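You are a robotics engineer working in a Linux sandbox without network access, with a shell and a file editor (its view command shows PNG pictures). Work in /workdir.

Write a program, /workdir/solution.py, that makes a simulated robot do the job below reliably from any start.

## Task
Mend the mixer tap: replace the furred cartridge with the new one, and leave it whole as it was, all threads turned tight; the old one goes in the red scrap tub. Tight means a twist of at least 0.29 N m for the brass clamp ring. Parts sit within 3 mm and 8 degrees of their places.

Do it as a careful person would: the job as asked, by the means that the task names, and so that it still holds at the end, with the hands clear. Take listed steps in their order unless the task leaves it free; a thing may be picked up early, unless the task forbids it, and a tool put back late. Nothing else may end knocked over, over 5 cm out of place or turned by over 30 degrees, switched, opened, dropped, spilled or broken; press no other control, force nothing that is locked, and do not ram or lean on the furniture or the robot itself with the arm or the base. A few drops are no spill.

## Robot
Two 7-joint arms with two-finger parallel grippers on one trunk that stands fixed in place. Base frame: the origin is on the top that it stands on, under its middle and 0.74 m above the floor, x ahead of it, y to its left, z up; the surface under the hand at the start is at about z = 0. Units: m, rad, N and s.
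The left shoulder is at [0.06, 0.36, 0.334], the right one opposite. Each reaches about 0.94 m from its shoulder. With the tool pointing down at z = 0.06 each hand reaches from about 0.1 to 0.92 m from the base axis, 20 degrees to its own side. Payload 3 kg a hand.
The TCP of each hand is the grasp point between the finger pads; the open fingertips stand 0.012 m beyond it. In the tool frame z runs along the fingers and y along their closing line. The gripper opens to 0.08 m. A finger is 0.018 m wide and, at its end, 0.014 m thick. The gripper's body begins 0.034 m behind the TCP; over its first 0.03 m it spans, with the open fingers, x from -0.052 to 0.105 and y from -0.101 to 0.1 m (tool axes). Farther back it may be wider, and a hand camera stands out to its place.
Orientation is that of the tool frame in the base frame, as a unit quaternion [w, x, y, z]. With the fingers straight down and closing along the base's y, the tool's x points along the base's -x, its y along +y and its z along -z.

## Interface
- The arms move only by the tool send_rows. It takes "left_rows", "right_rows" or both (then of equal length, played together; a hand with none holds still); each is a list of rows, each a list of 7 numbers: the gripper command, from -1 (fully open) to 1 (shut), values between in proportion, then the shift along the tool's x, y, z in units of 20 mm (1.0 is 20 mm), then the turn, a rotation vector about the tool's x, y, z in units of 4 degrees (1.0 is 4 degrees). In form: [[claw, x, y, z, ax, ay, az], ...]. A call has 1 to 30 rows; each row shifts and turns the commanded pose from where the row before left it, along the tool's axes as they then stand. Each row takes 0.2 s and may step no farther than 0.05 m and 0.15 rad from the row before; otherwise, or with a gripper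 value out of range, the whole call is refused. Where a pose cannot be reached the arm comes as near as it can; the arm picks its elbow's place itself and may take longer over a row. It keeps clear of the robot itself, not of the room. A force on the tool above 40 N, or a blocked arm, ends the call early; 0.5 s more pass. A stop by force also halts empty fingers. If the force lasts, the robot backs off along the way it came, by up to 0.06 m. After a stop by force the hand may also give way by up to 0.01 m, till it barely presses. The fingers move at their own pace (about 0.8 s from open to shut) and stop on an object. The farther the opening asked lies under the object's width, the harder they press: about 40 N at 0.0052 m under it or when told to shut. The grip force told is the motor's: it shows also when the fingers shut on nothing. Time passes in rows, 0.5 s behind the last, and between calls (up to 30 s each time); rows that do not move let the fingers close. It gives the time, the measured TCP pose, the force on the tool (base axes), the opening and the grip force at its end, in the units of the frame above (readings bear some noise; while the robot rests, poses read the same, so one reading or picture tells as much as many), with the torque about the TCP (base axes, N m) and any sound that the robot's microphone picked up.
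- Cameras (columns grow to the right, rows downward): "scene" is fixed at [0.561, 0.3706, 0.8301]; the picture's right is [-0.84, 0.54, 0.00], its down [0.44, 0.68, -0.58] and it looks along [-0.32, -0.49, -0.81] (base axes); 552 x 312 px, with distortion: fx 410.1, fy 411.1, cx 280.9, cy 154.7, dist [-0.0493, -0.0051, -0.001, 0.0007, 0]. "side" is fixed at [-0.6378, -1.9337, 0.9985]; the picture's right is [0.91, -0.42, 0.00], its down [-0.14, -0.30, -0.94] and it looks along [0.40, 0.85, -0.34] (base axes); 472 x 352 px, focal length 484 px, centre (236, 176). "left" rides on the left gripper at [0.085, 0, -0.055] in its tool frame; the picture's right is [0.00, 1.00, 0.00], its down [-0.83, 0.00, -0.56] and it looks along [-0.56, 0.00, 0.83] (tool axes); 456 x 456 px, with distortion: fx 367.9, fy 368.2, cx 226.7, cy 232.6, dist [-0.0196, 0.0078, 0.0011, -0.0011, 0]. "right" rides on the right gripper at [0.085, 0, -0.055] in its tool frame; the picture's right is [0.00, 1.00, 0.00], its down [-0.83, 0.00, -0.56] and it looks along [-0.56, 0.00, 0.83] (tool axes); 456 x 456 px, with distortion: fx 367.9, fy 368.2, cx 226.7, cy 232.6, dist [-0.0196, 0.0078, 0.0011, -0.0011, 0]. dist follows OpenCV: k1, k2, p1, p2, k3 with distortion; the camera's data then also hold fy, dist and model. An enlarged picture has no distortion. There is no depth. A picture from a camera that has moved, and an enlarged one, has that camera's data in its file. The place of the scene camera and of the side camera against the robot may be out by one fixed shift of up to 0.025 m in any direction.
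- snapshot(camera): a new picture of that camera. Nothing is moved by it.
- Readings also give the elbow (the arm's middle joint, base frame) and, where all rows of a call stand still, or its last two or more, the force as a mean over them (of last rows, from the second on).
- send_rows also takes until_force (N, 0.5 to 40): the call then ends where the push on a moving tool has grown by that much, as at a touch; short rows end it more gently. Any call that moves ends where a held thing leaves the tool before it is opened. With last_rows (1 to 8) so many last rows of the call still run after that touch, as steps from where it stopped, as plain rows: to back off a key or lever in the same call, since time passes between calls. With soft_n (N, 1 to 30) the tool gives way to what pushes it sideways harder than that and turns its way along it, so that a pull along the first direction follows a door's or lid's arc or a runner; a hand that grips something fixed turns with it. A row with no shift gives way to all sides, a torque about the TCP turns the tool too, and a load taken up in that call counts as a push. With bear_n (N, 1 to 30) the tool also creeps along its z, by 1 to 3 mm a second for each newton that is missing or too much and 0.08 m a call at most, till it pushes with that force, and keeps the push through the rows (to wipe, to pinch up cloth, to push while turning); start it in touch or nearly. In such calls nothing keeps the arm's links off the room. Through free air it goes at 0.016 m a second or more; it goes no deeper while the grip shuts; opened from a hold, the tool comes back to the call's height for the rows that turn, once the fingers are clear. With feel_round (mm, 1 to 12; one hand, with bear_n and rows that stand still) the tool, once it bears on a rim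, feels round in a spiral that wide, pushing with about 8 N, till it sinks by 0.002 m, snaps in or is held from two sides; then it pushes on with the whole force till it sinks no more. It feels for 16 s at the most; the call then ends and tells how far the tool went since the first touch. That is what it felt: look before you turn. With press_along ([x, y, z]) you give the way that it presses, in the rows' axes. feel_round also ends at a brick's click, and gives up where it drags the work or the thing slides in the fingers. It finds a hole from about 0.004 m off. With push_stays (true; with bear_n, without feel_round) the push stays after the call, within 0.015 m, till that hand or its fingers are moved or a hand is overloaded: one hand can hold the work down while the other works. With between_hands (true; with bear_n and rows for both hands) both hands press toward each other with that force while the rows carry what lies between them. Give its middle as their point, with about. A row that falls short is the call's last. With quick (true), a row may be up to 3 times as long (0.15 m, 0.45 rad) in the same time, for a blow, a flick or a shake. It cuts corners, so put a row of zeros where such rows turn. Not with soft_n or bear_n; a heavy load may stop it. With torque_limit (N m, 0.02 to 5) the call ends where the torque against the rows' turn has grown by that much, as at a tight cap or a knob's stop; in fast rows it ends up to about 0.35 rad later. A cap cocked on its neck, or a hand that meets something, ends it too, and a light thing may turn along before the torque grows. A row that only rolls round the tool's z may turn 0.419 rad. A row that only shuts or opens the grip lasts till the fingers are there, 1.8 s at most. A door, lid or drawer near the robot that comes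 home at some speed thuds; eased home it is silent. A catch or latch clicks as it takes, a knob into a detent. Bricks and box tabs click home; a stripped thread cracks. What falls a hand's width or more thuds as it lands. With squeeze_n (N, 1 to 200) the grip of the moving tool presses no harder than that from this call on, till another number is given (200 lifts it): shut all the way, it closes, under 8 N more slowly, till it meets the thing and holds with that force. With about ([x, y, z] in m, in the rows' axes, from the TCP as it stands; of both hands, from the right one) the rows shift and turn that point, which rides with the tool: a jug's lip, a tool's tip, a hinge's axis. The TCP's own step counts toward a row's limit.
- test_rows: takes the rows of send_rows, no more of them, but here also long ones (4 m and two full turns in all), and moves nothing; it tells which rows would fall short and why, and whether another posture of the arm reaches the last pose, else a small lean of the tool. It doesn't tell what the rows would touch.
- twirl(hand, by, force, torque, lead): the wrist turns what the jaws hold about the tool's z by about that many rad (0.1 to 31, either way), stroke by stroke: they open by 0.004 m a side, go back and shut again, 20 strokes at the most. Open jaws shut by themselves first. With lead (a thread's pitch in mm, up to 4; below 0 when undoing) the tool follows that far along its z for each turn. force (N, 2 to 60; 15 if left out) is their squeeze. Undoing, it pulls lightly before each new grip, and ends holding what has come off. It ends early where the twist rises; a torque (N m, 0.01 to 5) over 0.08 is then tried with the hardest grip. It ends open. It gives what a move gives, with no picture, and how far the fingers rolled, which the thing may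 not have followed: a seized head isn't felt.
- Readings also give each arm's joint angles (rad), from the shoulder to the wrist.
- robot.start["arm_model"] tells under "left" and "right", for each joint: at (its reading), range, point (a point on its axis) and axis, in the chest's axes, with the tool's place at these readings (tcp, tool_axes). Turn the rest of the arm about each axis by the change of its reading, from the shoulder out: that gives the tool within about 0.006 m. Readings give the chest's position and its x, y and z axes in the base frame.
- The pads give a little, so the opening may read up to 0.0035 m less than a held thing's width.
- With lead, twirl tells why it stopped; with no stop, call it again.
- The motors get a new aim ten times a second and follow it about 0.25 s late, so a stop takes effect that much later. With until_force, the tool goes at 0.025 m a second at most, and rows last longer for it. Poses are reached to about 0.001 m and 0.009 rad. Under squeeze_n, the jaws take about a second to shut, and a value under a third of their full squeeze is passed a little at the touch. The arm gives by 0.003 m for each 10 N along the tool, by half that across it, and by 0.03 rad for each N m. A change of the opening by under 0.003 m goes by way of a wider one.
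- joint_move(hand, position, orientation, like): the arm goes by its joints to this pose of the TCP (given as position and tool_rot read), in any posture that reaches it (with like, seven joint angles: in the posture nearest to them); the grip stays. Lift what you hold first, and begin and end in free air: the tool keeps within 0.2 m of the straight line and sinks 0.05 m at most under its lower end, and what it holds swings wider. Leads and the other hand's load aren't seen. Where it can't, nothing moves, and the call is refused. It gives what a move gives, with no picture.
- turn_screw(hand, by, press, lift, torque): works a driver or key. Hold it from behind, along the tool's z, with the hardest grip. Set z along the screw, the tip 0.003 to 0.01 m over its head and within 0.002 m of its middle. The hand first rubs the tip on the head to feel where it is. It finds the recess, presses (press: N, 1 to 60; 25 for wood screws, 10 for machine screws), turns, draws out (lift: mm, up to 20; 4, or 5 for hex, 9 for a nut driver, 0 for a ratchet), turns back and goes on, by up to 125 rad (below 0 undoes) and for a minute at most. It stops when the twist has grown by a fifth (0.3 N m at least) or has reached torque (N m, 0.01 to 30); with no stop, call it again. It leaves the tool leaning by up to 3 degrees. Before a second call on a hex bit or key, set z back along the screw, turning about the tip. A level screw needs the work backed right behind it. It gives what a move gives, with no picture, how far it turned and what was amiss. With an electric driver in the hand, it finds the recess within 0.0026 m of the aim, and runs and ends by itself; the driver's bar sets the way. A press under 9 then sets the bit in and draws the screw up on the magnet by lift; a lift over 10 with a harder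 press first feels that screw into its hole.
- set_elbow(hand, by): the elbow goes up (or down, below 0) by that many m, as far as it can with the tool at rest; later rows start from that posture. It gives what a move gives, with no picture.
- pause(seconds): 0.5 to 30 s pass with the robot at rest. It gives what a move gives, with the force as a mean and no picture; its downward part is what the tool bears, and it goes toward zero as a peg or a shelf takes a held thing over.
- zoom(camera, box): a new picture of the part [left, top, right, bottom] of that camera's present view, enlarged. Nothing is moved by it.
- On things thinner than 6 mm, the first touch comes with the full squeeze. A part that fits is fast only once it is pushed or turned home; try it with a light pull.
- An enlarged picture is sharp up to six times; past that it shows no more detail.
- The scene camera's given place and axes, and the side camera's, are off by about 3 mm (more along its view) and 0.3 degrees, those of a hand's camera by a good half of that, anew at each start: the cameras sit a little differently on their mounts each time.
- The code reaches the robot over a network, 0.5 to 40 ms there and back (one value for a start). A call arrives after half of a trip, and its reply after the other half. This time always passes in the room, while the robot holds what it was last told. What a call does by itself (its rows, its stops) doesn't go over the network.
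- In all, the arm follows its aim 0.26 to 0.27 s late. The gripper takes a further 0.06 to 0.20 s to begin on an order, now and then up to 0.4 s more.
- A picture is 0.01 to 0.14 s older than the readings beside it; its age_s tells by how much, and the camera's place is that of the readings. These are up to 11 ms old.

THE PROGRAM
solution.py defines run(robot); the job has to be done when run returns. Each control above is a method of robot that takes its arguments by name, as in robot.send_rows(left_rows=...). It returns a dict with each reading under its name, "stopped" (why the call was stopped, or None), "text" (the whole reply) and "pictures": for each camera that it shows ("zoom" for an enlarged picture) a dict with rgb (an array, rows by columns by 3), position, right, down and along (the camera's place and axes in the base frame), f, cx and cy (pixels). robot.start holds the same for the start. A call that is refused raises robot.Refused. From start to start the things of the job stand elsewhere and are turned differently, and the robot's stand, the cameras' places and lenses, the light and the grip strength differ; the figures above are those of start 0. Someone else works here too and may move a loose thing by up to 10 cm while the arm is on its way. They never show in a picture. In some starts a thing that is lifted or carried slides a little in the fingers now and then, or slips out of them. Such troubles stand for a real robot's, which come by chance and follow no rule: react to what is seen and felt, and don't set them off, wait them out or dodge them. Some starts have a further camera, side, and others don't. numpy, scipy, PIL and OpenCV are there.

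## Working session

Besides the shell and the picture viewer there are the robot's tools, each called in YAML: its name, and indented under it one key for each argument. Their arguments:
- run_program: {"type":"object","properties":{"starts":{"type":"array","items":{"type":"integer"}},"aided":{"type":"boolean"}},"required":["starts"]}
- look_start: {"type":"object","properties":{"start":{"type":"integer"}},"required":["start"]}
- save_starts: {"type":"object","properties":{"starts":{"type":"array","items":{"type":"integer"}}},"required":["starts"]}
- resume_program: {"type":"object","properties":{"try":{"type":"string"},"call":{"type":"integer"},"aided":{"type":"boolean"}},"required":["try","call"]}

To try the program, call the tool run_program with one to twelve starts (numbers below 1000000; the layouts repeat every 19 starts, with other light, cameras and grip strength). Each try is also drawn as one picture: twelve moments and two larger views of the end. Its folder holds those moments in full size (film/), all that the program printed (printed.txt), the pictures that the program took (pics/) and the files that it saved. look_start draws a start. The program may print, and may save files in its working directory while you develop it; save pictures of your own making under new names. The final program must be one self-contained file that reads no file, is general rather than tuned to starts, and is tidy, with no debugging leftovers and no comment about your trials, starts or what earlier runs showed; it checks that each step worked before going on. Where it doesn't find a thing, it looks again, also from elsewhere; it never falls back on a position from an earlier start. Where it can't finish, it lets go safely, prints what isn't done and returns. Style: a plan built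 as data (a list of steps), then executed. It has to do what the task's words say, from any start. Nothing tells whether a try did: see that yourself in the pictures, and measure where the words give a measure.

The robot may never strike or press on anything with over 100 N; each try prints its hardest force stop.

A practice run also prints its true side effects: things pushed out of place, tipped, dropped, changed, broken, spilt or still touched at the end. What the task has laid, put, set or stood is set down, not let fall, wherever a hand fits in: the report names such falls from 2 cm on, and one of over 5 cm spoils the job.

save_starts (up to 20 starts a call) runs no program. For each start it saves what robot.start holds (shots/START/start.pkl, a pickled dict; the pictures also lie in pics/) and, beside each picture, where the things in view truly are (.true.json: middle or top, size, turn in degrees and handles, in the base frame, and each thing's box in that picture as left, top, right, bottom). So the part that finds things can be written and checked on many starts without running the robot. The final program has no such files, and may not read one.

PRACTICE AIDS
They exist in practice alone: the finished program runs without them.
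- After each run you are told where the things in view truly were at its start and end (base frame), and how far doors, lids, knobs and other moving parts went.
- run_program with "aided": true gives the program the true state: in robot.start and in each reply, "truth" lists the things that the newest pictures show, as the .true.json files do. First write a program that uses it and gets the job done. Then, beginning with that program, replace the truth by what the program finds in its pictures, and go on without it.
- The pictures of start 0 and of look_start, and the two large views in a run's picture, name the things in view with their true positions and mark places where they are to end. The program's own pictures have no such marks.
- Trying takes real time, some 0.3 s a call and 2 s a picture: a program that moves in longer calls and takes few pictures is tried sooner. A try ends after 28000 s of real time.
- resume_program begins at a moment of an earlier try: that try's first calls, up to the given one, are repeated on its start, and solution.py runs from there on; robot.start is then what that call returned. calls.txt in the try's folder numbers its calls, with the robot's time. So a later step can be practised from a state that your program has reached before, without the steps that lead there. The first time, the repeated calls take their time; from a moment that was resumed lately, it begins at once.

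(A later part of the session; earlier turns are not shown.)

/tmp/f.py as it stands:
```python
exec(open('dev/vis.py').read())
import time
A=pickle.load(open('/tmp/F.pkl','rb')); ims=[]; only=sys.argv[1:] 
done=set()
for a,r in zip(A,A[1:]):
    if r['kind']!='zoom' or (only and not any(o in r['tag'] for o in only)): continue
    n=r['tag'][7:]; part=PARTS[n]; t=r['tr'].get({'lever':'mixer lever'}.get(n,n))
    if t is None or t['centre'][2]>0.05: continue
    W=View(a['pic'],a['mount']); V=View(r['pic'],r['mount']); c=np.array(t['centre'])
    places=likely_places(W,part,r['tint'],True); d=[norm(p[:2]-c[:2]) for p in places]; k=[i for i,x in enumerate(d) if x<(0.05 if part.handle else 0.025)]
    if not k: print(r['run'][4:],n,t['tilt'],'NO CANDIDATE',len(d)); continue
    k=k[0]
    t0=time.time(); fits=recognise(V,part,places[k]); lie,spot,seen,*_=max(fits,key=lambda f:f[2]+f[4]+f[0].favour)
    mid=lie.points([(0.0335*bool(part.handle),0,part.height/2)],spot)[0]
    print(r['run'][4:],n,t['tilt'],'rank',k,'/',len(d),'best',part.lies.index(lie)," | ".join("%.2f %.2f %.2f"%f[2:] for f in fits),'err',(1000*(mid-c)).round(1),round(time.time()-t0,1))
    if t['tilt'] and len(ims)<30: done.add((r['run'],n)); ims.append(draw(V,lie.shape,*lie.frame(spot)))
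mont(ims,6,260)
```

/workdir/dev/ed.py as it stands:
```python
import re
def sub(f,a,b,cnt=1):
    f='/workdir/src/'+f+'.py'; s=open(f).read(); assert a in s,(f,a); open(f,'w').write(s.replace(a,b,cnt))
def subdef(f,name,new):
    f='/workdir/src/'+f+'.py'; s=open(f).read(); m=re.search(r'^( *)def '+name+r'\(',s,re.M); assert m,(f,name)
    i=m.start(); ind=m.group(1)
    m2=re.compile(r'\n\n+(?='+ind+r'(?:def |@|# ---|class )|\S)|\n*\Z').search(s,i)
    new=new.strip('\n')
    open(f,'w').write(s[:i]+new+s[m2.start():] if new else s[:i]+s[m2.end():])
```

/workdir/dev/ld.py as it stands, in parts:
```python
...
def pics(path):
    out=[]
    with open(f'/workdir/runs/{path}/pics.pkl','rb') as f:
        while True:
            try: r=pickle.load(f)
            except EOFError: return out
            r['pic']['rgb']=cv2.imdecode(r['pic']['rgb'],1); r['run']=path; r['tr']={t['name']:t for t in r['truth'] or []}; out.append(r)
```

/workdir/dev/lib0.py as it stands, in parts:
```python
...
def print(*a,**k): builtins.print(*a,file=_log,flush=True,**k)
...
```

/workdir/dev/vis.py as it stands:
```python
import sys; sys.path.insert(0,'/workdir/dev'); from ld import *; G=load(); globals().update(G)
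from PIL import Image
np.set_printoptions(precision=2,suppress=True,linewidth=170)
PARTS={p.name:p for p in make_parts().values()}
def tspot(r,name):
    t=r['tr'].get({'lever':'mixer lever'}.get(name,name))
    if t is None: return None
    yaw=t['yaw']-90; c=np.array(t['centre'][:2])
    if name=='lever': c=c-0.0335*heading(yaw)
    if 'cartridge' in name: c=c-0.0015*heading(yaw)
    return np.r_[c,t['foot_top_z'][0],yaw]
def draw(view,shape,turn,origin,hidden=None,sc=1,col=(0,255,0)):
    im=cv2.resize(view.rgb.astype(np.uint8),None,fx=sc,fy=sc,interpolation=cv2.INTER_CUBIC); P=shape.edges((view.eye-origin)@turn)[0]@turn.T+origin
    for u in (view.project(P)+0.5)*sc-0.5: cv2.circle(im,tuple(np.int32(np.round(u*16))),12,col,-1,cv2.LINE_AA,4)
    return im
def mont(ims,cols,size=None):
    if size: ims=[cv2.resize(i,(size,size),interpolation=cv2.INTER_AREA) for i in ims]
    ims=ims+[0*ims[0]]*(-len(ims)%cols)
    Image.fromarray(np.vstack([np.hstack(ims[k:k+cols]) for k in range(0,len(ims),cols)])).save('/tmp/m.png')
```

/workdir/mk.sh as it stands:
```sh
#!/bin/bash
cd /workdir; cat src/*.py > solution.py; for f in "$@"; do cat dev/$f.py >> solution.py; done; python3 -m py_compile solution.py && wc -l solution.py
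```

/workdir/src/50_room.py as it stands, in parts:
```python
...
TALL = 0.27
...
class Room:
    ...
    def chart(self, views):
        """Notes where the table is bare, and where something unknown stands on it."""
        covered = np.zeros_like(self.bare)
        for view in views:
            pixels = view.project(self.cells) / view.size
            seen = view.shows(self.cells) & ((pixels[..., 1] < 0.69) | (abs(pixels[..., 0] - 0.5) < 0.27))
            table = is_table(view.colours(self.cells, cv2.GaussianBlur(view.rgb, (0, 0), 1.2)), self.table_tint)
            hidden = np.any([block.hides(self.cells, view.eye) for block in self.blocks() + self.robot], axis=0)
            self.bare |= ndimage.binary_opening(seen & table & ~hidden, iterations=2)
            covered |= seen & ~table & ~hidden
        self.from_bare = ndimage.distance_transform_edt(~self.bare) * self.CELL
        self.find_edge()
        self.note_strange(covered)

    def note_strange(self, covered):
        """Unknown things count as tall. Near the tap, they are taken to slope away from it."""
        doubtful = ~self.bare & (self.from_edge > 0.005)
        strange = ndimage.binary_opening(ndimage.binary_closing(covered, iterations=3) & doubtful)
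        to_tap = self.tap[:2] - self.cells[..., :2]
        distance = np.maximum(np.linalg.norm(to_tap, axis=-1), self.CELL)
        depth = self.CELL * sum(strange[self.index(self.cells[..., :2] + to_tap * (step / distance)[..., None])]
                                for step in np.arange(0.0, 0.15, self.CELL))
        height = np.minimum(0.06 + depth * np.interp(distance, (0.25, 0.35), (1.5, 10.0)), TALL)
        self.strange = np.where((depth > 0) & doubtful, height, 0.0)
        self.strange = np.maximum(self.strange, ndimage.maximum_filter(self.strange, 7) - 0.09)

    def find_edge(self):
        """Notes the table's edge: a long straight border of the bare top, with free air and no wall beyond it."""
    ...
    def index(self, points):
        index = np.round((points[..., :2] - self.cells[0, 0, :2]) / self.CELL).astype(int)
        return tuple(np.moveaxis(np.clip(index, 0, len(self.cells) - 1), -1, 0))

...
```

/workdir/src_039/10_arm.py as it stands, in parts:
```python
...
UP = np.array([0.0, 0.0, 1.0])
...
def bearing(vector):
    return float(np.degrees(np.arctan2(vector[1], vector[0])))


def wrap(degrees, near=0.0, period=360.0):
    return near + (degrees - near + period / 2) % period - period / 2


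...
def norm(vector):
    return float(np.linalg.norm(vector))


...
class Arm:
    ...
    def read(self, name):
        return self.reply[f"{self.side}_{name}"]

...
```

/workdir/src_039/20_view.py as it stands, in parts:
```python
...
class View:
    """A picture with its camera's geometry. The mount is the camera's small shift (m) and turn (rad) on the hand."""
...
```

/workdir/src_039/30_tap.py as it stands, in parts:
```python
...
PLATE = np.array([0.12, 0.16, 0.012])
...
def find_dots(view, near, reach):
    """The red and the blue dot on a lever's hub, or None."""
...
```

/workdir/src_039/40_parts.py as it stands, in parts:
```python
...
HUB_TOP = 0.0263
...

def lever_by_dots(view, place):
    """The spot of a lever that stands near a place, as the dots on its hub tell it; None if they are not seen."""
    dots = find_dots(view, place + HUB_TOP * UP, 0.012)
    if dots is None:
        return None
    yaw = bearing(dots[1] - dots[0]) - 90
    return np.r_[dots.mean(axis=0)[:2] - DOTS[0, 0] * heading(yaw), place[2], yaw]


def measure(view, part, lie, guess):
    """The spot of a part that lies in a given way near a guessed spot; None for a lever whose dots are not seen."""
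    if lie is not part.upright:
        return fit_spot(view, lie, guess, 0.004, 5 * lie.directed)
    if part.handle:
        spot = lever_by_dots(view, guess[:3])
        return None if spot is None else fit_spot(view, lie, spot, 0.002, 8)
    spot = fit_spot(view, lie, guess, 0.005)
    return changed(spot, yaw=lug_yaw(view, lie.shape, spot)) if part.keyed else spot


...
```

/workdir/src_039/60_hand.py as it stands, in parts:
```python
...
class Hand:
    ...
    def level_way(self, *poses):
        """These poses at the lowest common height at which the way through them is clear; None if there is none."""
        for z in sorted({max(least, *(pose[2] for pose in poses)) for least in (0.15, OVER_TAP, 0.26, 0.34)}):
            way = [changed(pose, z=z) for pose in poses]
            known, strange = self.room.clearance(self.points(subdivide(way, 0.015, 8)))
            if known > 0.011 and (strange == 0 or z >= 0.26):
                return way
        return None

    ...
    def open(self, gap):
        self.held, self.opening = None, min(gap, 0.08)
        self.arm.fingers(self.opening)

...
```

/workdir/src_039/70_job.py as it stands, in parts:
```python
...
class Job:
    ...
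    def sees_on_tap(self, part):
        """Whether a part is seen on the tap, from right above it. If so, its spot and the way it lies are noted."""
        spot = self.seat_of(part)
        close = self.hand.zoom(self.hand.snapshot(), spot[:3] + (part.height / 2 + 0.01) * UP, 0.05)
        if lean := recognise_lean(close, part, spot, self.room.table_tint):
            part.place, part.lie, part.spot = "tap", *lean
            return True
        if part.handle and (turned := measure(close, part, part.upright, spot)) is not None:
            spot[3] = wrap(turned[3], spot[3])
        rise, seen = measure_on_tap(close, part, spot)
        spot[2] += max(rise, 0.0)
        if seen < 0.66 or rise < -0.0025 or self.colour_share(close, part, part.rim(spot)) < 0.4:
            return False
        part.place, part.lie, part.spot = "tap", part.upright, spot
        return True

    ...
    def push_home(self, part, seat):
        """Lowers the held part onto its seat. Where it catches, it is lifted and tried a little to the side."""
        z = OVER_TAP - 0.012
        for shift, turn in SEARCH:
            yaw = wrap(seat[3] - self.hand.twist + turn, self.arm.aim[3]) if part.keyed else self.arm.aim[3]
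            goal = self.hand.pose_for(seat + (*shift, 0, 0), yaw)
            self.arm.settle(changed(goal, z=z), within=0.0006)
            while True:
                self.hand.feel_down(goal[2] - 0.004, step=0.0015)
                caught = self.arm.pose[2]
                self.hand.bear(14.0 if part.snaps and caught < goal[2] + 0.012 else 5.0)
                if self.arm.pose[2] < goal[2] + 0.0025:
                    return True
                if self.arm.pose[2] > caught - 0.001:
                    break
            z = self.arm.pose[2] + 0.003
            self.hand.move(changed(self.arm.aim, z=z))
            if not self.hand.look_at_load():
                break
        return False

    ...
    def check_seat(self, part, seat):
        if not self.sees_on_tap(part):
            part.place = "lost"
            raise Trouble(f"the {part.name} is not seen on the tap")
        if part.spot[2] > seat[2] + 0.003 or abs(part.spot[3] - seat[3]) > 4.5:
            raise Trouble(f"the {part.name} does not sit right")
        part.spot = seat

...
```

View /tmp/m.png

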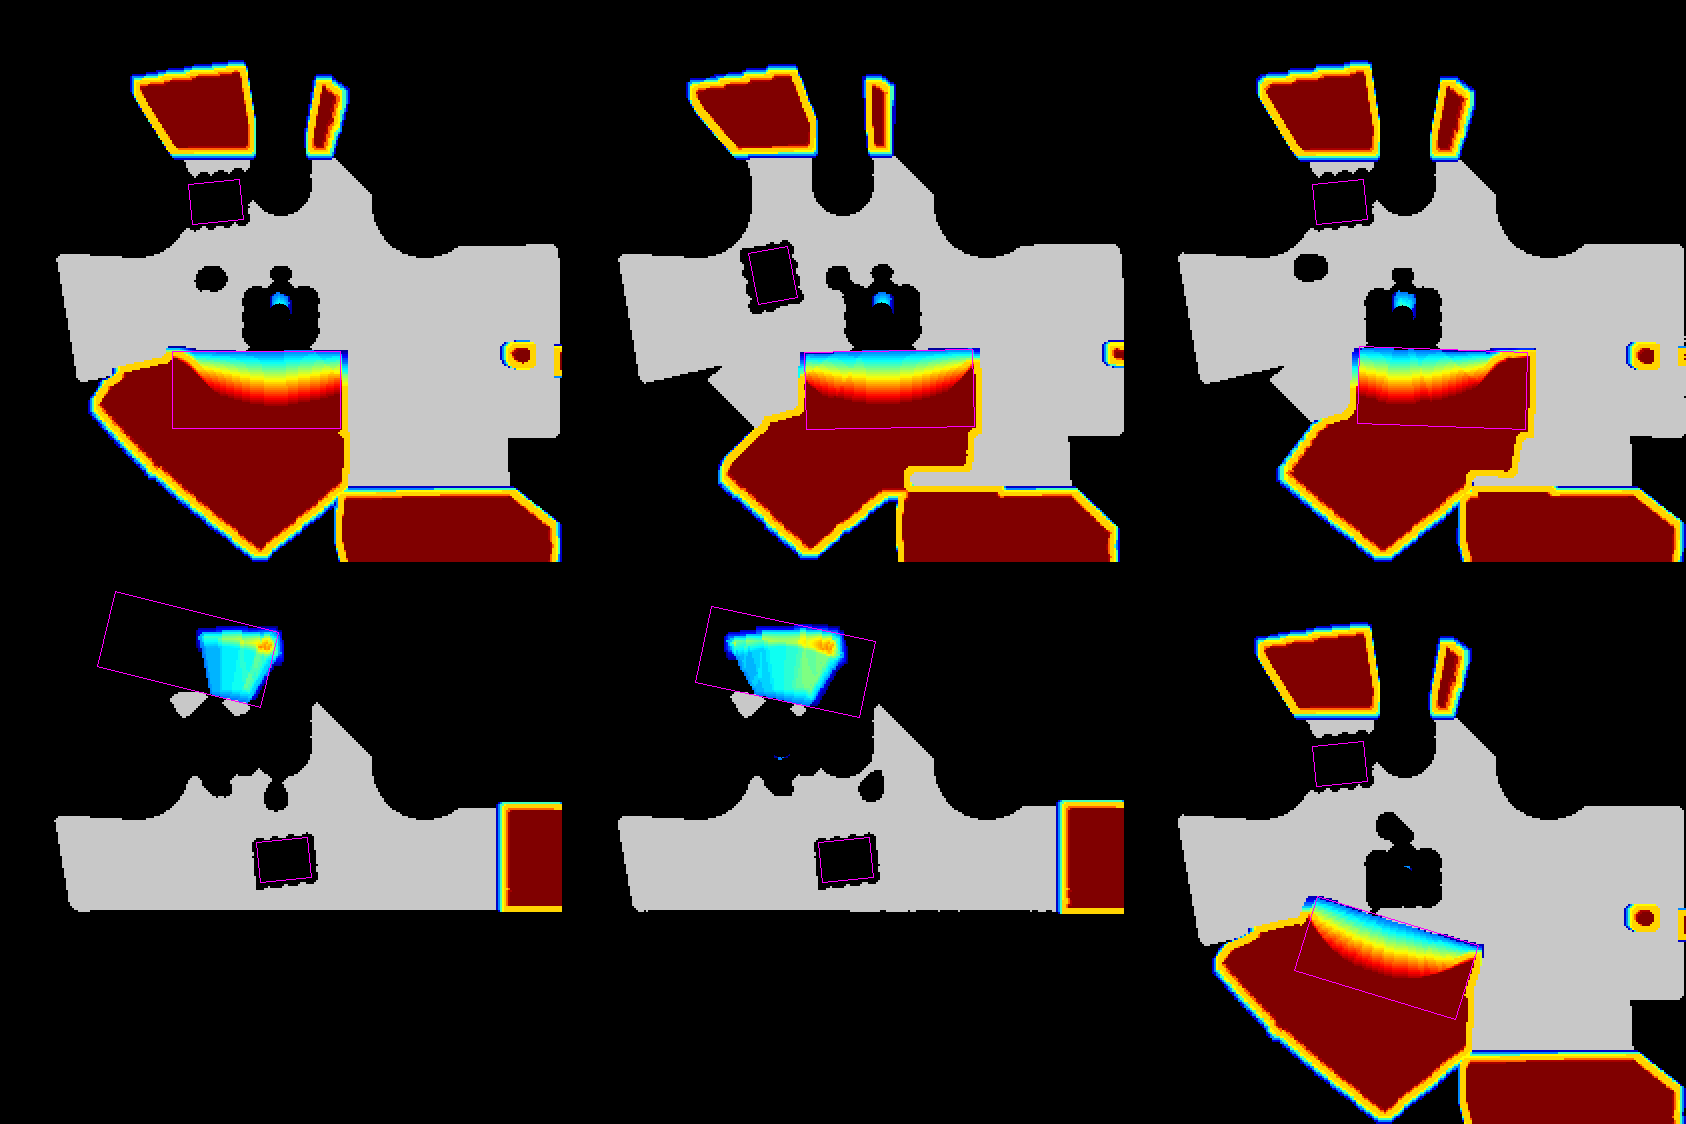

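```bash
cd /workdir; cat > /tmp/e2.py <<'EOF'
exec(open('dev/ed.py').read())
subdef('50_room','note_strange','''
    def note_strange(self, covered):
        """Unknown things count as tall. Near the tap, they are taken to slope away from it."""
        to_tap = self.tap[:2] - self.cells[..., :2]
        distance = np.maximum(np.linalg.norm(to_tap, axis=-1), self.CELL)
        doubtful = ~self.bare & (self.from_edge > 0.005) & (distance > PLATE[0] / 2)
        strange = ndimage.binary_opening(ndimage.binary_closing(covered, iterations=3) & doubtful)
        depth = self.CELL * sum(strange[self.index(self.cells[..., :2] + to_tap * (step / distance)[..., None])]
                                for step in np.arange(0.0, 0.15, self.CELL))
        slope = np.interp(distance, (0.25, 0.35), (1.5, 10.0))
        height = np.where(doubtful & (depth > 0), np.minimum(0.06 + slope * depth, TALL), 0.0)
        self.strange = np.maximum(height, ndimage.maximum_filter(height, 7) - 0.09)
''')
sub('60_hand','(strange == 0 or z >= 0.26)','(strange == 0 or z > TALL + 0.05)')
sub('70_job','''            yaw = wrap(seat[3] - self.hand.twist + turn, self.arm.aim[3]) if part.keyed else self.arm.aim[3]
''','''            turn = 0 if part.handle else turn
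            yaw = wrap(seat[3] - self.hand.twist + turn, self.arm.aim[3]) if part.keyed else self.arm.aim[3]
''')
EOF
python3 /tmp/e2.py; grep -h "measure_on_tap lever" runs/03[4-9]_*/log.txt | cut -c1-150 | tail -40; grep -n "lever" runs/039_start26/log.txt | head -20 | cut -c1-200
```

```text
[769 799s] measure_on_tap lever rise -0.3 seen 0.96 true (array([ 0.0095, -0.2006,  0.139 ,  1.    ]), 0)
[588 687s] measure_on_tap lever rise 0.1 seen 0.94 true (array([   0.3405,    0.0006,    0.139 , -179.    ]), 0)
[621 774s] measure_on_tap lever rise 1.3 seen 0.94 true (array([ 0.0095, -0.1494,  0.139 , -1.    ]), 0)
[653 763s] measure_on_tap lever rise -0.0 seen 0.89 true (array([   0.3405,    0.0006,    0.139 , -179.    ]), 0)
[600 754s] measure_on_tap lever rise 0.3 seen 0.94 true (array([ 0.0105, -0.15  ,  0.139 ,  0.    ]), 0)
[840 903s] measure_on_tap lever rise -0.2 seen 0.9 true (array([ 0.0095, -0.2004,  0.139 , -1.    ]), 0)
[612 718s] measure_on_tap lever rise 0.2 seen 1.0 true (array([ 0.0105, -0.2   ,  0.139 ,  0.    ]), 0)
[667 766s] measure_on_tap lever rise 0.1 seen 0.94 true (array([   0.3405,    0.0006,    0.139 , -179.    ]), 0)
[563 776s] measure_on_tap lever rise -0.4 seen 0.91 true (array([   0.2905,    0.1504,    0.139 , -181.    ]), 0)
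[718 822s] measure_on_tap lever rise 0.7 seen 0.89 true (array([ 0.0605, -0.1996,  0.132 ,  1.    ]), 5)
[729 836s] measure_on_tap lever rise -0.1 seen 0.94 true (array([ 0.0595, -0.1996,  0.139 ,  1.    ]), 0)
[600 750s] measure_on_tap lever rise -0.8 seen 0.9 true (array([   0.3405,    0.0006,    0.139 , -179.    ]), 0)
[688 848s] measure_on_tap lever rise 0.8 seen 0.94 true (array([ 0.0095, -0.1496,  0.139 ,  1.    ]), 1)
[714 875s] measure_on_tap lever rise 0.5 seen 0.94 true (array([ 0.0095, -0.1506,  0.139 ,  1.    ]), 0)
[649 879s] measure_on_tap lever rise 0.3 seen 0.94 true (array([   0.3405,    0.0004,    0.139 , -181.    ]), 0)
[602 710s] measure_on_tap lever rise 0.9 seen 0.94 true (array([   0.3405,    0.    ,    0.139 , -180.    ]), 0)
[821 952s] measure_on_tap lever rise 1.2 seen 0.87 true (array([ 0.0595, -0.1994,  0.139 , -1.    ]), 1)
[844 978s] measure_on_tap lever rise -0.6 seen 0.89 true (array([ 0.0595, -0.1998,  0.139 , -2.    ]), 0)
[674 825s] measure_on_tap lever rise 1.9 seen 0.76 true (array([   0.3395,    0.    ,    0.127 , -180.    ]), 10)
[740 892s] measure_on_tap lever rise -0.4 seen 0.85 true (array([   0.3395,    0.0006,    0.132 , -179.    ]), 5)
[751 906s] measure_on_tap lever rise 0.2 seen 0.93 true (array([   0.3405,    0.0006,    0.139 , -179.    ]), 0)
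[616 770s] measure_on_tap lever rise -1.2 seen 0.93 true (array([   0.3395,    0.    ,    0.139 , -180.    ]), 0)
[1207 1113s] measure_on_tap lever rise 1.0 seen 0.95 true (array([ 0.0096, -0.1499,  0.139 ,  5.    ]), 0)
[621 671s] measure_on_tap lever rise -0.2 seen 0.96 true (array([   0.3405,    0.    ,    0.139 , -180.    ]), 0)
[614 722s] measure_on_tap lever rise 0.3 seen 0.96 true (array([ 0.0095, -0.15  ,  0.139 ,  0.    ]), 0)
[51 52s] measure_on_tap lever rise -4.8 seen 0.72 true (array([   0.3332,   -0.0017,    0.078 , -188.    ]), 62)
[121 147s] measure_on_tap lever rise -5.0 seen 0.7 true (array([   0.3332,   -0.0017,    0.078 , -188.    ]), 62)
[192 252s] measure_on_tap lever rise -5.2 seen 0.75 true (array([   0.3332,   -0.0017,    0.078 , -188.    ]), 62)
[706 804s] measure_on_tap lever rise 0.3 seen 0.95 true (array([   0.3395,    0.1   ,    0.139 , -180.    ]), 0)
25:[32 30s] ## take off the lever
36:[43 48s] ##   the lever has left the fingers
41:[51 52s] recognise_lean lever None (array([   0.3332,   -0.0017,    0.078 , -188.    ]), 62)
42:[51 52s] measure_on_tap lever rise -4.8 seen 0.72 true (array([   0.3332,   -0.0017,    0.078 , -188.    ]), 62)
46:[56 56s] recognise lever at [0.3761 0.0535] score 0.34 lie 1 [  0.3794   0.0615   0.012  195.    ] was [  0.3421  -0.0002   0.     179.9556] true [0.3, 0.003, 0.134] (array([   0.3332,   -0.0017,  
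47:[57 56s] recognise lever at [0.2996 0.0565] score 0.32 lie 2 [  0.3029   0.0626   0.012  270.5667] was [  0.3421  -0.0002   0.     179.9556] true [0.3, 0.003, 0.134] (array([   0.3332,   -0.0017,  
48:[58 56s] recognise lever at [ 0.2921 -0.065 ] score 0.25 lie 1 [  0.2915  -0.0093   0.012  178.0222] was [  0.3421  -0.0002   0.     179.9556] true [0.3, 0.003, 0.134] (array([   0.3332,   -0.0017,
49:[59 56s] recognise lever at [ 0.2321 -0.0095] score 0.4 lie 2 [  0.2257  -0.0047   0.     269.9945] was [  0.3421  -0.0002   0.     179.9556] true [0.3, 0.003, 0.134] (array([   0.3332,   -0.0017, 
50:[60 56s] recognise lever at [ 0.3506 -0.215 ] score 0.35 lie 2 [  0.3745  -0.2062   0.     216.2111] was [  0.3421  -0.0002   0.     179.9556] true [0.3, 0.003, 0.134] (array([   0.3332,   -0.0017,
54:[65 68s] recognise lever at [0.3006 0.0532] score 0.33 lie 2 [  0.3052   0.0638   0.012  269.0611] was [  0.3421  -0.0002   0.     179.9556] true [0.3, 0.003, 0.134] (array([   0.3332,   -0.0017,  
55:[66 68s] recognise lever at [0.3801 0.0592] score 0.37 lie 2 [  0.386    0.0559   0.012  177.0556] was [  0.3421  -0.0002   0.     179.9556] true [0.3, 0.003, 0.134] (array([   0.3332,   -0.0017,  
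56:[67 68s] recognise lever at [ 0.2316 -0.0098] score 0.35 lie 2 [  0.219   -0.0046   0.     270.45  ] was [  0.3421  -0.0002   0.     179.9556] true [0.3, 0.003, 0.134] (array([   0.3332,   -0.0017,
57:[68 68s] recognise lever at [ 0.1551 -0.1553] score 0.33 lie 2 [  0.1531  -0.1633   0.     157.7556] was [  0.3421  -0.0002   0.     179.9556] true [0.3, 0.003, 0.134] (array([   0.3332,   -0.0017,
58:[69 68s] recognise lever at [ 0.3621 -0.2513] score 0.21 lie 2 [  0.415   -0.29     0.     180.0278] was [  0.3421  -0.0002   0.     179.9556] true [0.3, 0.003, 0.134] (array([   0.3332,   -0.0017,
59:[70 68s] recognise lever at [ 0.3411 -0.3428] score 0.21 lie 3 [  0.3939  -0.3194   0.     186.3445] was [  0.3421  -0.0002   0.     179.9556] true [0.3, 0.003, 0.134] (array([   0.3332,   -0.0017,
63:[74 82s] recognise lever at [0.3802 0.0654] score 0.39 lie 1 [ 0.3853  0.0748  0.012  92.7   ] was [  0.3421  -0.0002   0.     179.9556] true [0.3, 0.003, 0.134] (array([   0.3332,   -0.0017,    0.
64:[75 82s] recognise lever at [0.5182 0.1689] score 0.37 lie 2 [  0.5254   0.1702   0.     251.3833] was [  0.3421  -0.0002   0.     179.9556] true [0.3, 0.003, 0.134] (array([   0.3332,   -0.0017,  
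65:[76 82s] recognise lever at [0.6907 0.2139] score 0.21 lie 2 [  0.6561   0.1622   0.     242.0889] was [  0.3421  -0.0002   0.     179.9556] true [0.3, 0.003, 0.134] (array([   0.3332,   -0.0017,  
66:[77 82s] recognise lever at [0.4372 0.6039] score 0.25 lie 3 [  0.4389   0.5848   0.     163.5056] was [  0.3421  -0.0002   0.     179.9556] true [0.3, 0.003, 0.134] (array([   0.3332,   -0.0017,  
67:[78 82s] recognise lever at [0.6922 0.5019] score 0.26 lie 3 [ 0.6969  0.5005  0.     91.9111] was [  0.3421  -0.0002   0.     179.9556] true [0.3, 0.003, 0.134] (array([   0.3332,   -0.0017,    0.
```

```bash
cd /workdir; cat > /tmp/c2.py <<'EOF'
exec(open('dev/off.py').read())
P=pics('039_start26'); ims=[]
for r in P:
    if r['kind']=='zoom' and r['tag'].startswith('sees_on_tap'):
        v=View(r['pic'],r['mount']); tap=r['tap']
        for z in (0.1653,0.172):
            d=find_dots(v,np.r_[tap[:2],z],0.04)
            print(r['n'],r['pose'],z,None if d is None else ((d.mean(0)[:2]-tap[:2])*1000, bearing(d[1]-d[0])-90))
        ims.append(v.rgb.astype(np.uint8))
mont(ims,3,400)
EOF
./mk.sh; python3 /tmp/c2.py
```

```text
2088 solution.py
51 [ 0.34 -0.    0.2   0.34  0.12 -0.34] 0.1653 (array([-24.32,   2.44]), -188.068971530927)
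51 [ 0.34 -0.    0.2   0.34  0.12 -0.34] 0.172 (array([-28.67,   2.28]), -187.97791421423108)
121 [ 0.34 -0.    0.2   0.11  0.11  0.23] 0.1653 (array([-24.19,   2.6 ]), -187.9625210735706)
121 [ 0.34 -0.    0.2   0.11  0.11  0.23] 0.172 (array([-28.64,   2.35]), -187.9500471956566)
192 [ 0.34 -0.    0.2  -0.   -0.11  0.11] 0.1653 (array([-24.12,   2.72]), -187.98325562531812)
192 [ 0.34 -0.    0.2  -0.   -0.11  0.11] 0.172 (array([-28.59,   2.52]), -187.99570275050718)
```

View /tmp/m.png

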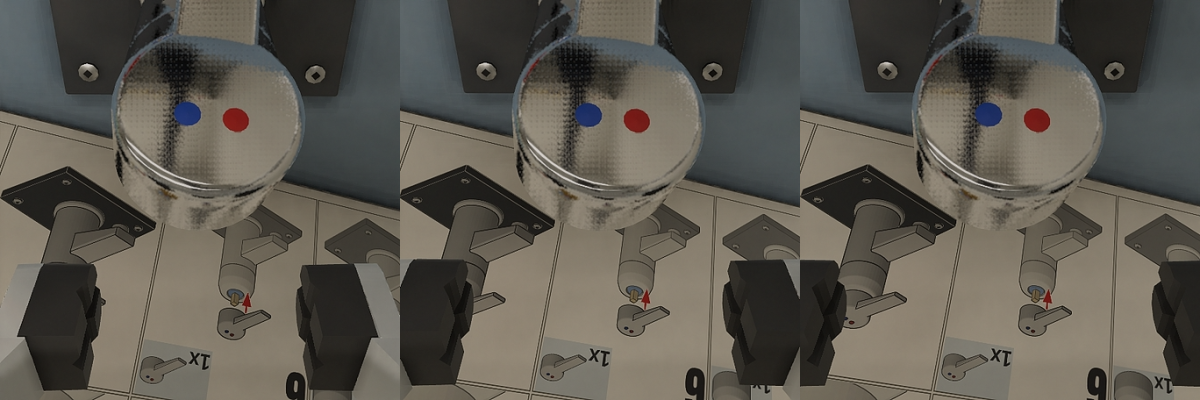

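```bash
cd /workdir; cat > /tmp/e3.py <<'EOF'
exec(open('dev/ed.py').read())
sub('40_parts','''def lever_by_dots(view, place):''','''def lever_by_dots(view, place, reach=0.012):''')
sub('40_parts','''place + HUB_TOP * UP, 0.012)''','''place + HUB_TOP * UP, reach)''')
sub('40_parts','''def measure(view, part, lie, guess):''','''def tipped_lever(view, seat):
    """The spot at which to take a lever that has tipped over on the stem; None if its dots do not show that."""
    spot = lever_by_dots(view, seat[:3], 0.04)
    if spot is None or norm(offset := spot[:2] - seat[:2]) < 0.012:
        return None
    return np.r_[seat[:2] + 0.75 * offset, seat[2] + 0.3 * norm(offset), wrap(spot[3], seat[3])]


def measure(view, part, lie, guess):''')
sub('70_job','''        if part.handle and (turned := measure(''','''        if part.handle and (tipped := tipped_lever(close, spot)) is not None:
            part.place, part.lie, part.spot = "tap", part.upright, tipped
            return True
        if part.handle and (turned := measure(''')
sub('70_job','abs(part.spot[3] - seat[3]) > 4.5','abs(part.spot[3] - seat[3]) > 4')
EOF
python3 /tmp/e3.py; ./mk.sh; grep -n -B3 -A3 REFUSED runs/039_start11/log.txt | grep -v test: | cut -c1-260 | head -40; cat > /tmp/c3.py <<'EOF'
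exec(open('dev/off.py').read())
import glob
for d in sorted(glob.glob('runs/03[4-9]_*')):
    try: P=pics(d[5:])
    except Exception as e: continue
    for r in P:
        if r['kind']=='zoom' and r['tag']=='sees_on_tap lever':
            v=View(r['pic'],r['mount']); seat=r['tap']+(0,0,0.139,0); p=PARTS['lever']
            m=measure(v,p,p.upright,seat); t=tspot(r,'lever')
            print(d[5:],r['n'],tipped_lever(v,seat),None if m is None else round(wrap(m[3]-seat[3]),1),None if t is None else round(wrap(t[3]-seat[3]),1))
EOF
python3 /tmp/c3.py
```

```text
2099 solution.py
633-[659 502s]      send 17  [ 0.239  -0.0996  0.3193] [-68.7   0.2  -0.1] F [-0.7, 0.2, -0.6] T -0.03 gap 0.0227    q[-0.4 -1.   1.3  2.2  1.   1.5 -0.7] 
634:[659 502s] REFUSED joint_move it found no way there; nothing moved
639:[663 502s] REFUSED joint_move it found no way there; nothing moved
640:[663 502s] REFUSED joint_move it found no way there; nothing moved
641-[665 504s]      send 4  [0.1806 0.0206 0.3193] [-60.7   0.1  -0.2] F [0.5, 0.5, -0.4] T -0.01 gap 0.0227     
642-[666 506s]      send 9  [0.1814 0.0202 0.1112] [-60.5  -0.1   0.1] F [-0.2, 0.3, -0.7] T 0.03 gap 0.0227    q[-0.2 -0.8  1.6  2.7  1.2  0.8 -0.7] 
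643-[667 507s]      send 2  [0.1813 0.0202 0.1114] [-60.5   0.    0. ] F [0.18, -0.18, -0.21] T -0.01 gap 0.0227     
--
670-[696 535s]      send 11  [ 0.2406 -0.0998  0.318 ] [-68.7   0.2  -0.1] F [0.7, 0.3, 0.4] T 0.0 gap 0.0225    q[-0.2 -0.5  1.2  2.2  0.5  1.1 -0.4] 
671:[696 535s] REFUSED joint_move it found no way there; nothing moved
676:[700 535s] REFUSED joint_move it found no way there; nothing moved
677:[700 535s] REFUSED joint_move it found no way there; nothing moved
678-[702 537s]      send 4  [0.1822 0.0198 0.3182] [-60.8   0.1  -0.1] F [-0.1, -0.5, -0.7] T 0.03 gap 0.0225     
679-[703 540s]      send 9  [0.1801 0.0191 0.1109] [-60.8   0.3  -0. ] F [0.4, 0.2, -0.5] T 0.01 gap 0.0225    q[-0.2 -0.5  1.6  2.8  1.   0.6 -0.5] 
680-[704 541s]      send 2  [0.1799 0.0191 0.1109] [-60.8   0.3  -0. ] F [-0.24, 0.0, -0.55] T 0.01 gap 0.0225     
--
708-[734 570s]      send 11  [ 0.2387 -0.099   0.3198] [-68.5   0.2   0.3] F [0.3, 0.1, 0.0] T 0.01 gap 0.0227    q[-0.1 -0.4  1.2  2.3  0.5  1.1 -0.3] 
709:[734 570s] REFUSED joint_move it found no way there; nothing moved
714:[738 570s] REFUSED joint_move it found no way there; nothing moved
715:[738 570s] REFUSED joint_move it found no way there; nothing moved
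716-[740 572s]      send 4  [0.1799 0.0201 0.3182] [-60.7  -0.2  -0.1] F [1.1, 0.9, -0.6] T 0.04 gap 0.0226     
717-[741 574s]      send 9  [0.18   0.0198 0.1121] [-60.7  -0.1  -0.1] F [0.4, 0.3, -0.1] T 0.0 gap 0.0226    q[-0.1 -0.4  1.6  2.8  0.9  0.5 -0.4] 
718-[742 575s]      send 2  [0.1802 0.0198 0.1122] [-60.7  -0.1  -0.1] F [0.09, 0.25, -0.5] T -0.05 gap 0.0226     
--
744-[770 603s]      send 11  [ 0.2396 -0.1025  0.3201] [-68.7  -0.2  -0. ] F [1.1, 1.2, 0.1] T -0.01 gap 0.0229    q[-0.  -0.4  1.2  2.2  0.4  1.1 -0.3] 
745:[770 603s] REFUSED joint_move it found no way there; nothing moved
750:[774 603s] REFUSED joint_move it found no way there; nothing moved
751:[774 603s] REFUSED joint_move it found no way there; nothing moved
752-[776 605s]      send 4  [0.18   0.0186 0.3201] [-60.8  -0.2  -0.1] F [-0.3, 0.4, -1.0] T 0.02 gap 0.0229     
753-[777 608s]      send 9  [0.1795 0.0187 0.1116] [-60.8  -0.2  -0.1] F [0.0, -0.5, -0.6] T -0.01 gap 0.0229    q[-0.1 -0.3  1.5  2.8  0.7  0.4 -0.3] 
754-[778 609s]      send 2  [0.1794 0.0188 0.1117] [-60.8  -0.2  -0.1] F [-0.01, -0.21, -0.66] T -0.03 gap 0.0229     
034_start23 769 None 0.4 0.9
034_start35 588 None -0.1 0.9
034_start40 621 None -1.3 -1.0
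034_start41 653 None 1.1 1.3
035_start30 600 None -0.4 -0.1
035_start4 840 None -1.4 -1.2
035_start42 612 None 0.0 -0.1
036_start33 667 None -0.1 1.0
036_start36 563 None -1.9 -1.0
036_start39 718 None 3.1 1.0
036_start39 729 None 1.1 1.0
037_start12 600 None 0.4 0.8
037_start27 688 None 0.3 1.0
037_start27 714 None 0.1 1.0
037_start41 649 None -1.5 -0.7
038_start16 602 None -0.3 -0.1
038_start20 821 None -0.1 -0.9
038_start20 844 None -1.5 -1.9
038_start9 674 None -0.6 0.1
038_start9 740 None 0.7 1.1
038_start9 751 None -0.1 1.1
039_start0 616 None -0.3 0.0
039_start11 1207 None 4.5 5.0
039_start16 621 None -0.5 -0.1
039_start2 614 None 0.5 -0.0
039_start26 51 [   0.32    0.      0.15 -188.08] None -8.0
039_start26 121 [   0.32    0.      0.15 -187.99] None -8.0
039_start26 192 [   0.32    0.      0.15 -187.99] None -8.0
039_start5 706 None -0.8 -0.2
```

```bash
cd /workdir; ./mk.sh trace
```

```text
2180 solution.py
```

run_program:
  starts: [44,45,46,48,49,50,51,52,53,54,57,58]
  aided: true

```text
start 44: the program ran to its end; ended at 993 s after 999 calls; force stops 0; side effects: none; picture: runs/040_start44/film.png
truly, at the start (base frame, m): new cartridge middle [0.162, 0.054, 0.036], turned 84.0 degrees; chrome dome middle [0.06, -0.2, 0.12], turned 90.0 degrees; mixer lever middle [0.094, -0.2, 0.155], turned 90.0 degrees; red scrap tub top [0.345, -0.04, 0.004], turned -84.0 degrees; red scrap tub middle [0.345, -0.04, 0.02], turned 96.0 degrees
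truly, at the end (base frame, m): new cartridge middle [0.062, -0.2, 0.117], turned 90.0 degrees; chrome dome middle [0.06, -0.2, 0.12], turned 90.0 degrees; mixer lever middle [0.094, -0.2, 0.155], turned 90.0 degrees; furred cartridge middle [0.348, -0.04, 0.04], turned 105.0 degrees; red scrap tub top [0.345, -0.04, 0.004], turned -84.0 degrees; leaflet middle [-0.204, -0.277, 0.133], turned 84.0 degrees; red scrap tub middle [0.345, -0.04, 0.02], turned 96.0 degrees
  tightened to 0.37 N m
The tap is mended.

start 45: the program ran to its end; ended at 784 s after 654 calls; force stops 0; side effects: none; picture: runs/040_start45/film.png
truly, at the start (base frame, m): new cartridge middle [0.209, -0.041, 0.036], turned 81.0 degrees; chrome dome middle [0.34, 0.0, 0.12], turned -90.0 degrees; mixer lever middle [0.306, 0.0, 0.155], turned -90.0 degrees; red scrap tub top [0.055, -0.16, 0.004], turned 96.0 degrees; leaflet middle [0.54, -0.044, 0.133], turned -107.0 degrees
truly, at the end (base frame, m): new cartridge middle [0.339, 0.0, 0.117], turned -90.0 degrees; chrome dome middle [0.34, 0.0, 0.12], turned -90.0 degrees; mixer lever middle [0.306, 0.0, 0.155], turned -90.0 degrees; furred cartridge middle [0.053, -0.16, 0.04], turned -128.0 degrees; red scrap tub top [0.055, -0.16, 0.004], turned 96.0 degrees; leaflet middle [0.54, -0.044, 0.133], turned -107.0 degrees; red scrap tub middle [0.055, -0.16, 0.02], turned -84.0 degrees
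  the new cartridge has to be taken anew
  the new cartridge has left the fingers
  the brass clamp ring has left the fingers
  the brass clamp ring has left the fingers
  tightened to 0.43 N m
The tap is mended.

start 46: the program ran to its end; ended at 743 s after 674 calls; force stops 0; side effects: none; picture: runs/040_start46/film.png
truly, at the start (base frame, m): new cartridge middle [0.123, -0.042, 0.036], turned -95.0 degrees; chrome dome middle [0.01, -0.15, 0.12], turned 90.0 degrees; mixer lever middle [0.044, -0.15, 0.155], turned 90.0 degrees; red scrap tub top [0.295, 0.01, 0.004], turned -84.0 degrees; red scrap tub middle [0.295, 0.01, 0.02], turned 96.0 degrees
truly, at the end (base frame, m): new cartridge middle [0.012, -0.15, 0.117], turned 90.0 degrees; chrome dome middle [0.01, -0.15, 0.12], turned 90.0 degrees; mixer lever middle [0.043, -0.149, 0.155], turned 91.0 degrees; leaflet middle [-0.262, -0.186, 0.133], turned 93.0 degrees; red scrap tub middle [0.295, 0.01, 0.02], turned 96.0 degrees
  the new cartridge has left the fingers
  tightened to 0.42 N m
The tap is mended.

start 48: the program ran to its end; ended at 738 s after 675 calls; force stops 0; side effects: none; picture: runs/040_start48/film.png
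truly, at the start (base frame, m): new cartridge middle [0.253, -0.255, 0.036], turned -142.0 degrees; chrome dome middle [0.34, 0.0, 0.12], turned -90.0 degrees; mixer lever middle [0.306, 0.0, 0.155], turned -90.0 degrees; red scrap tub top [0.055, -0.16, 0.004], turned 96.0 degrees; leaflet middle [0.53, -0.093, 0.133], turned -89.0 degrees
truly, at the end (base frame, m): new cartridge middle [0.338, 0.001, 0.117], turned -90.0 degrees; chrome dome middle [0.34, 0.0, 0.12], turned -89.0 degrees; mixer lever middle [0.307, 0.0, 0.155], turned -89.0 degrees; furred cartridge middle [0.055, -0.159, 0.04], turned -128.0 degrees; red scrap tub top [0.055, -0.16, 0.004], turned 96.0 degrees; leaflet middle [0.53, -0.093, 0.133], turned -89.0 degrees; red scrap tub middle [0.055, -0.16, 0.02], turned -84.0 degrees
  tightened to 0.39 N m
The tap is mended.

start 49: the program ran to its end; ended at 759 s after 814 calls; force stops 0; side effects: none; picture: runs/040_start49/film.png
truly, at the start (base frame, m): new cartridge middle [0.113, 0.078, 0.036], turned -152.0 degrees; chrome dome middle [0.01, -0.15, 0.12], turned 90.0 degrees; mixer lever middle [0.044, -0.15, 0.155], turned 90.0 degrees; red scrap tub top [0.295, 0.01, 0.004], turned -84.0 degrees
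truly, at the end (base frame, m): new cartridge middle [0.011, -0.15, 0.117], turned 90.0 degrees; chrome dome middle [0.01, -0.15, 0.12], turned 89.0 degrees; mixer lever middle [0.043, -0.15, 0.155], turned 89.0 degrees; furred cartridge middle [0.298, 0.01, 0.04], turned 133.0 degrees; red scrap tub top [0.295, 0.01, 0.004], turned -84.0 degrees; leaflet middle [-0.2, -0.142, 0.133], turned 78.0 degrees; red scrap tub middle [0.295, 0.01, 0.02], turned 96.0 degrees
  the fingers did not get round the new cartridge
  the fingers did not get round the new cartridge
  tightened to 0.40 N m
The tap is mended.

start 50: the program ran to its end; ended at 618 s after 506 calls; force stops 0; side effects: none; picture: runs/040_start50/film.png
truly, at the start (base frame, m): new cartridge middle [0.22, -0.116, 0.036], turned -130.0 degrees; chrome dome middle [0.34, 0.0, 0.12], turned -90.0 degrees; mixer lever middle [0.306, 0.0, 0.155], turned -90.0 degrees; red scrap tub top [0.055, -0.16, 0.004], turned 96.0 degrees; leaflet middle [0.589, 0.084, 0.133], turned -104.0 degrees
truly, at the end (base frame, m): new cartridge middle [0.339, 0.0, 0.117], turned -90.0 degrees; chrome dome middle [0.34, 0.0, 0.12], turned -82.0 degrees; mixer lever middle [0.307, 0.0, 0.155], turned -89.0 degrees; furred cartridge middle [0.055, -0.161, 0.04], turned -128.0 degrees; red scrap tub top [0.055, -0.16, 0.004], turned 96.0 degrees; leaflet middle [0.589, 0.084, 0.133], turned -104.0 degrees; red scrap tub middle [0.055, -0.16, 0.02], turned -84.0 degrees
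  tightened to 0.39 N m
The tap is mended.

start 51: the program ran to its end; ended at 772 s after 646 calls; force stops 0; side effects: none; picture: runs/040_start51/film.png
truly, at the start (base frame, m): new cartridge middle [0.225, -0.09, 0.036], turned -7.0 degrees; chrome dome middle [0.34, 0.0, 0.12], turned -90.0 degrees; mixer lever middle [0.306, 0.0, 0.155], turned -90.0 degrees; red scrap tub top [0.055, -0.16, 0.004], turned 96.0 degrees; leaflet middle [0.622, -0.052, 0.133], turned -95.0 degrees
truly, at the end (base frame, m): new cartridge middle [0.339, -0.001, 0.117], turned -91.0 degrees; chrome dome middle [0.34, 0.0, 0.12], turned -83.0 degrees; mixer lever middle [0.306, 0.0, 0.155], turned -90.0 degrees; furred cartridge middle [0.054, -0.16, 0.04], turned -130.0 degrees; red scrap tub top [0.055, -0.16, 0.004], turned 96.0 degrees; leaflet middle [0.622, -0.052, 0.133], turned -95.0 degrees; red scrap tub middle [0.055, -0.16, 0.02], turned -84.0 degrees
  tightened to 0.38 N m
  the fingers did not find the red stop ring
  the lever has left the fingers
  the lever has left the fingers
  the lever has to be taken anew
The tap is mended.

start 52: the program ran to its end; ended at 586 s after 499 calls; force stops 0; side effects: none; picture: runs/040_start52/film.png
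truly, at the start (base frame, m): new cartridge middle [0.263, -0.238, 0.036], turned -141.0 degrees; chrome dome middle [0.34, 0.0, 0.12], turned -90.0 degrees; mixer lever middle [0.306, 0.0, 0.155], turned -90.0 degrees; red scrap tub top [0.055, -0.16, 0.004], turned 96.0 degrees; leaflet middle [0.556, 0.099, 0.133], turned -99.0 degrees
truly, at the end (base frame, m): new cartridge middle [0.339, 0.0, 0.117], turned -90.0 degrees; chrome dome middle [0.34, 0.0, 0.12], turned -89.0 degrees; mixer lever middle [0.307, 0.0, 0.155], turned -89.0 degrees; furred cartridge middle [0.056, -0.16, 0.04], turned -129.0 degrees; red scrap tub top [0.055, -0.16, 0.004], turned 96.0 degrees; leaflet middle [0.556, 0.099, 0.133], turned -99.0 degrees; red scrap tub middle [0.055, -0.16, 0.02], turned -84.0 degrees
  tightened to 0.42 N m
The tap is mended.

start 53: the program ran to its end; ended at 633 s after 519 calls; force stops 0; side effects: none; picture: runs/040_start53/film.png
truly, at the start (base frame, m): new cartridge middle [0.287, -0.201, 0.036], turned -59.0 degrees; chrome dome middle [0.34, 0.0, 0.12], turned -90.0 degrees; mixer lever middle [0.306, 0.0, 0.155], turned -90.0 degrees; red scrap tub top [0.055, -0.16, 0.004], turned 96.0 degrees; leaflet middle [0.565, 0.126, 0.133], turned -91.0 degrees
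truly, at the end (base frame, m): new cartridge middle [0.338, 0.0, 0.117], turned -90.0 degrees; chrome dome middle [0.34, 0.0, 0.12], turned -88.0 degrees; mixer lever middle [0.307, 0.0, 0.155], turned -90.0 degrees; red scrap tub top [0.055, -0.16, 0.004], turned 96.0 degrees; leaflet middle [0.565, 0.126, 0.133], turned -91.0 degrees; red scrap tub middle [0.055, -0.16, 0.02], turned -84.0 degrees
  tightened to 0.39 N m
The tap is mended.

start 54: the program ran to its end; ended at 643 s after 571 calls; force stops 0; side effects: none; picture: runs/040_start54/film.png
truly, at the start (base frame, m): new cartridge middle [0.214, -0.229, 0.036], turned 3.0 degrees; chrome dome middle [0.34, 0.0, 0.12], turned -90.0 degrees; mixer lever middle [0.306, 0.0, 0.155], turned -90.0 degrees; red scrap tub top [0.055, -0.16, 0.004], turned 96.0 degrees; leaflet middle [0.52, 0.096, 0.133], turned -92.0 degrees
truly, at the end (base frame, m): new cartridge middle [0.339, 0.0, 0.117], turned -90.0 degrees; chrome dome middle [0.34, 0.0, 0.12], turned -86.0 degrees; mixer lever middle [0.307, -0.001, 0.155], turned -89.0 degrees; furred cartridge middle [0.055, -0.159, 0.04], turned -128.0 degrees; red scrap tub top [0.055, -0.16, 0.004], turned 96.0 degrees; leaflet middle [0.52, 0.096, 0.133], turned -92.0 degrees; red scrap tub middle [0.055, -0.16, 0.02], turned -84.0 degrees
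  tightened to 0.40 N m
The tap is mended.

start 57: the program ran to its end; ended at 622 s after 517 calls; force stops 1, the hardest at 40 N; side effects: none; picture: runs/040_start57/film.png
truly, at the start (base frame, m): new cartridge middle [0.245, -0.166, 0.036], turned 152.0 degrees; chrome dome middle [0.34, 0.0, 0.12], turned -90.0 degrees; mixer lever middle [0.306, 0.0, 0.155], turned -90.0 degrees; red scrap tub top [0.055, -0.16, 0.004], turned 96.0 degrees; leaflet middle [0.524, -0.058, 0.133], turned -90.0 degrees
truly, at the end (base frame, m): new cartridge middle [0.339, -0.001, 0.117], turned -90.0 degrees; chrome dome middle [0.34, 0.0, 0.12], turned -90.0 degrees; mixer lever middle [0.307, 0.0, 0.155], turned -89.0 degrees; furred cartridge middle [0.056, -0.16, 0.04], turned -128.0 degrees; red scrap tub top [0.055, -0.16, 0.004], turned 96.0 degrees; leaflet middle [0.524, -0.058, 0.133], turned -90.0 degrees; red scrap tub middle [0.055, -0.16, 0.02], turned -84.0 degrees
  the red stop ring has left the fingers
  tightened to 0.43 N m
The tap is mended.

start 58: the program ran to its end; ended at 726 s after 676 calls; force stops 0; side effects: none; picture: runs/040_start58/film.png
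truly, at the start (base frame, m): new cartridge middle [0.236, 0.018, 0.036], turned -62.0 degrees; chrome dome middle [0.06, -0.2, 0.12], turned 90.0 degrees; mixer lever middle [0.094, -0.2, 0.155], turned 90.0 degrees; red scrap tub top [0.345, -0.04, 0.004], turned -84.0 degrees
truly, at the end (base frame, m): new cartridge middle [0.061, -0.2, 0.117], turned 90.0 degrees; chrome dome middle [0.06, -0.2, 0.12], turned 90.0 degrees; mixer lever middle [0.093, -0.2, 0.155], turned 89.0 degrees; furred cartridge middle [0.347, -0.04, 0.04], turned 105.0 degrees; red scrap tub top [0.345, -0.04, 0.004], turned -84.0 degrees; leaflet middle [-0.224, -0.171, 0.133], turned 84.0 degrees; red scrap tub middle [0.345, -0.04, 0.02], turned 96.0 degrees
  tightened to 0.47 N m
The tap is mended.
```

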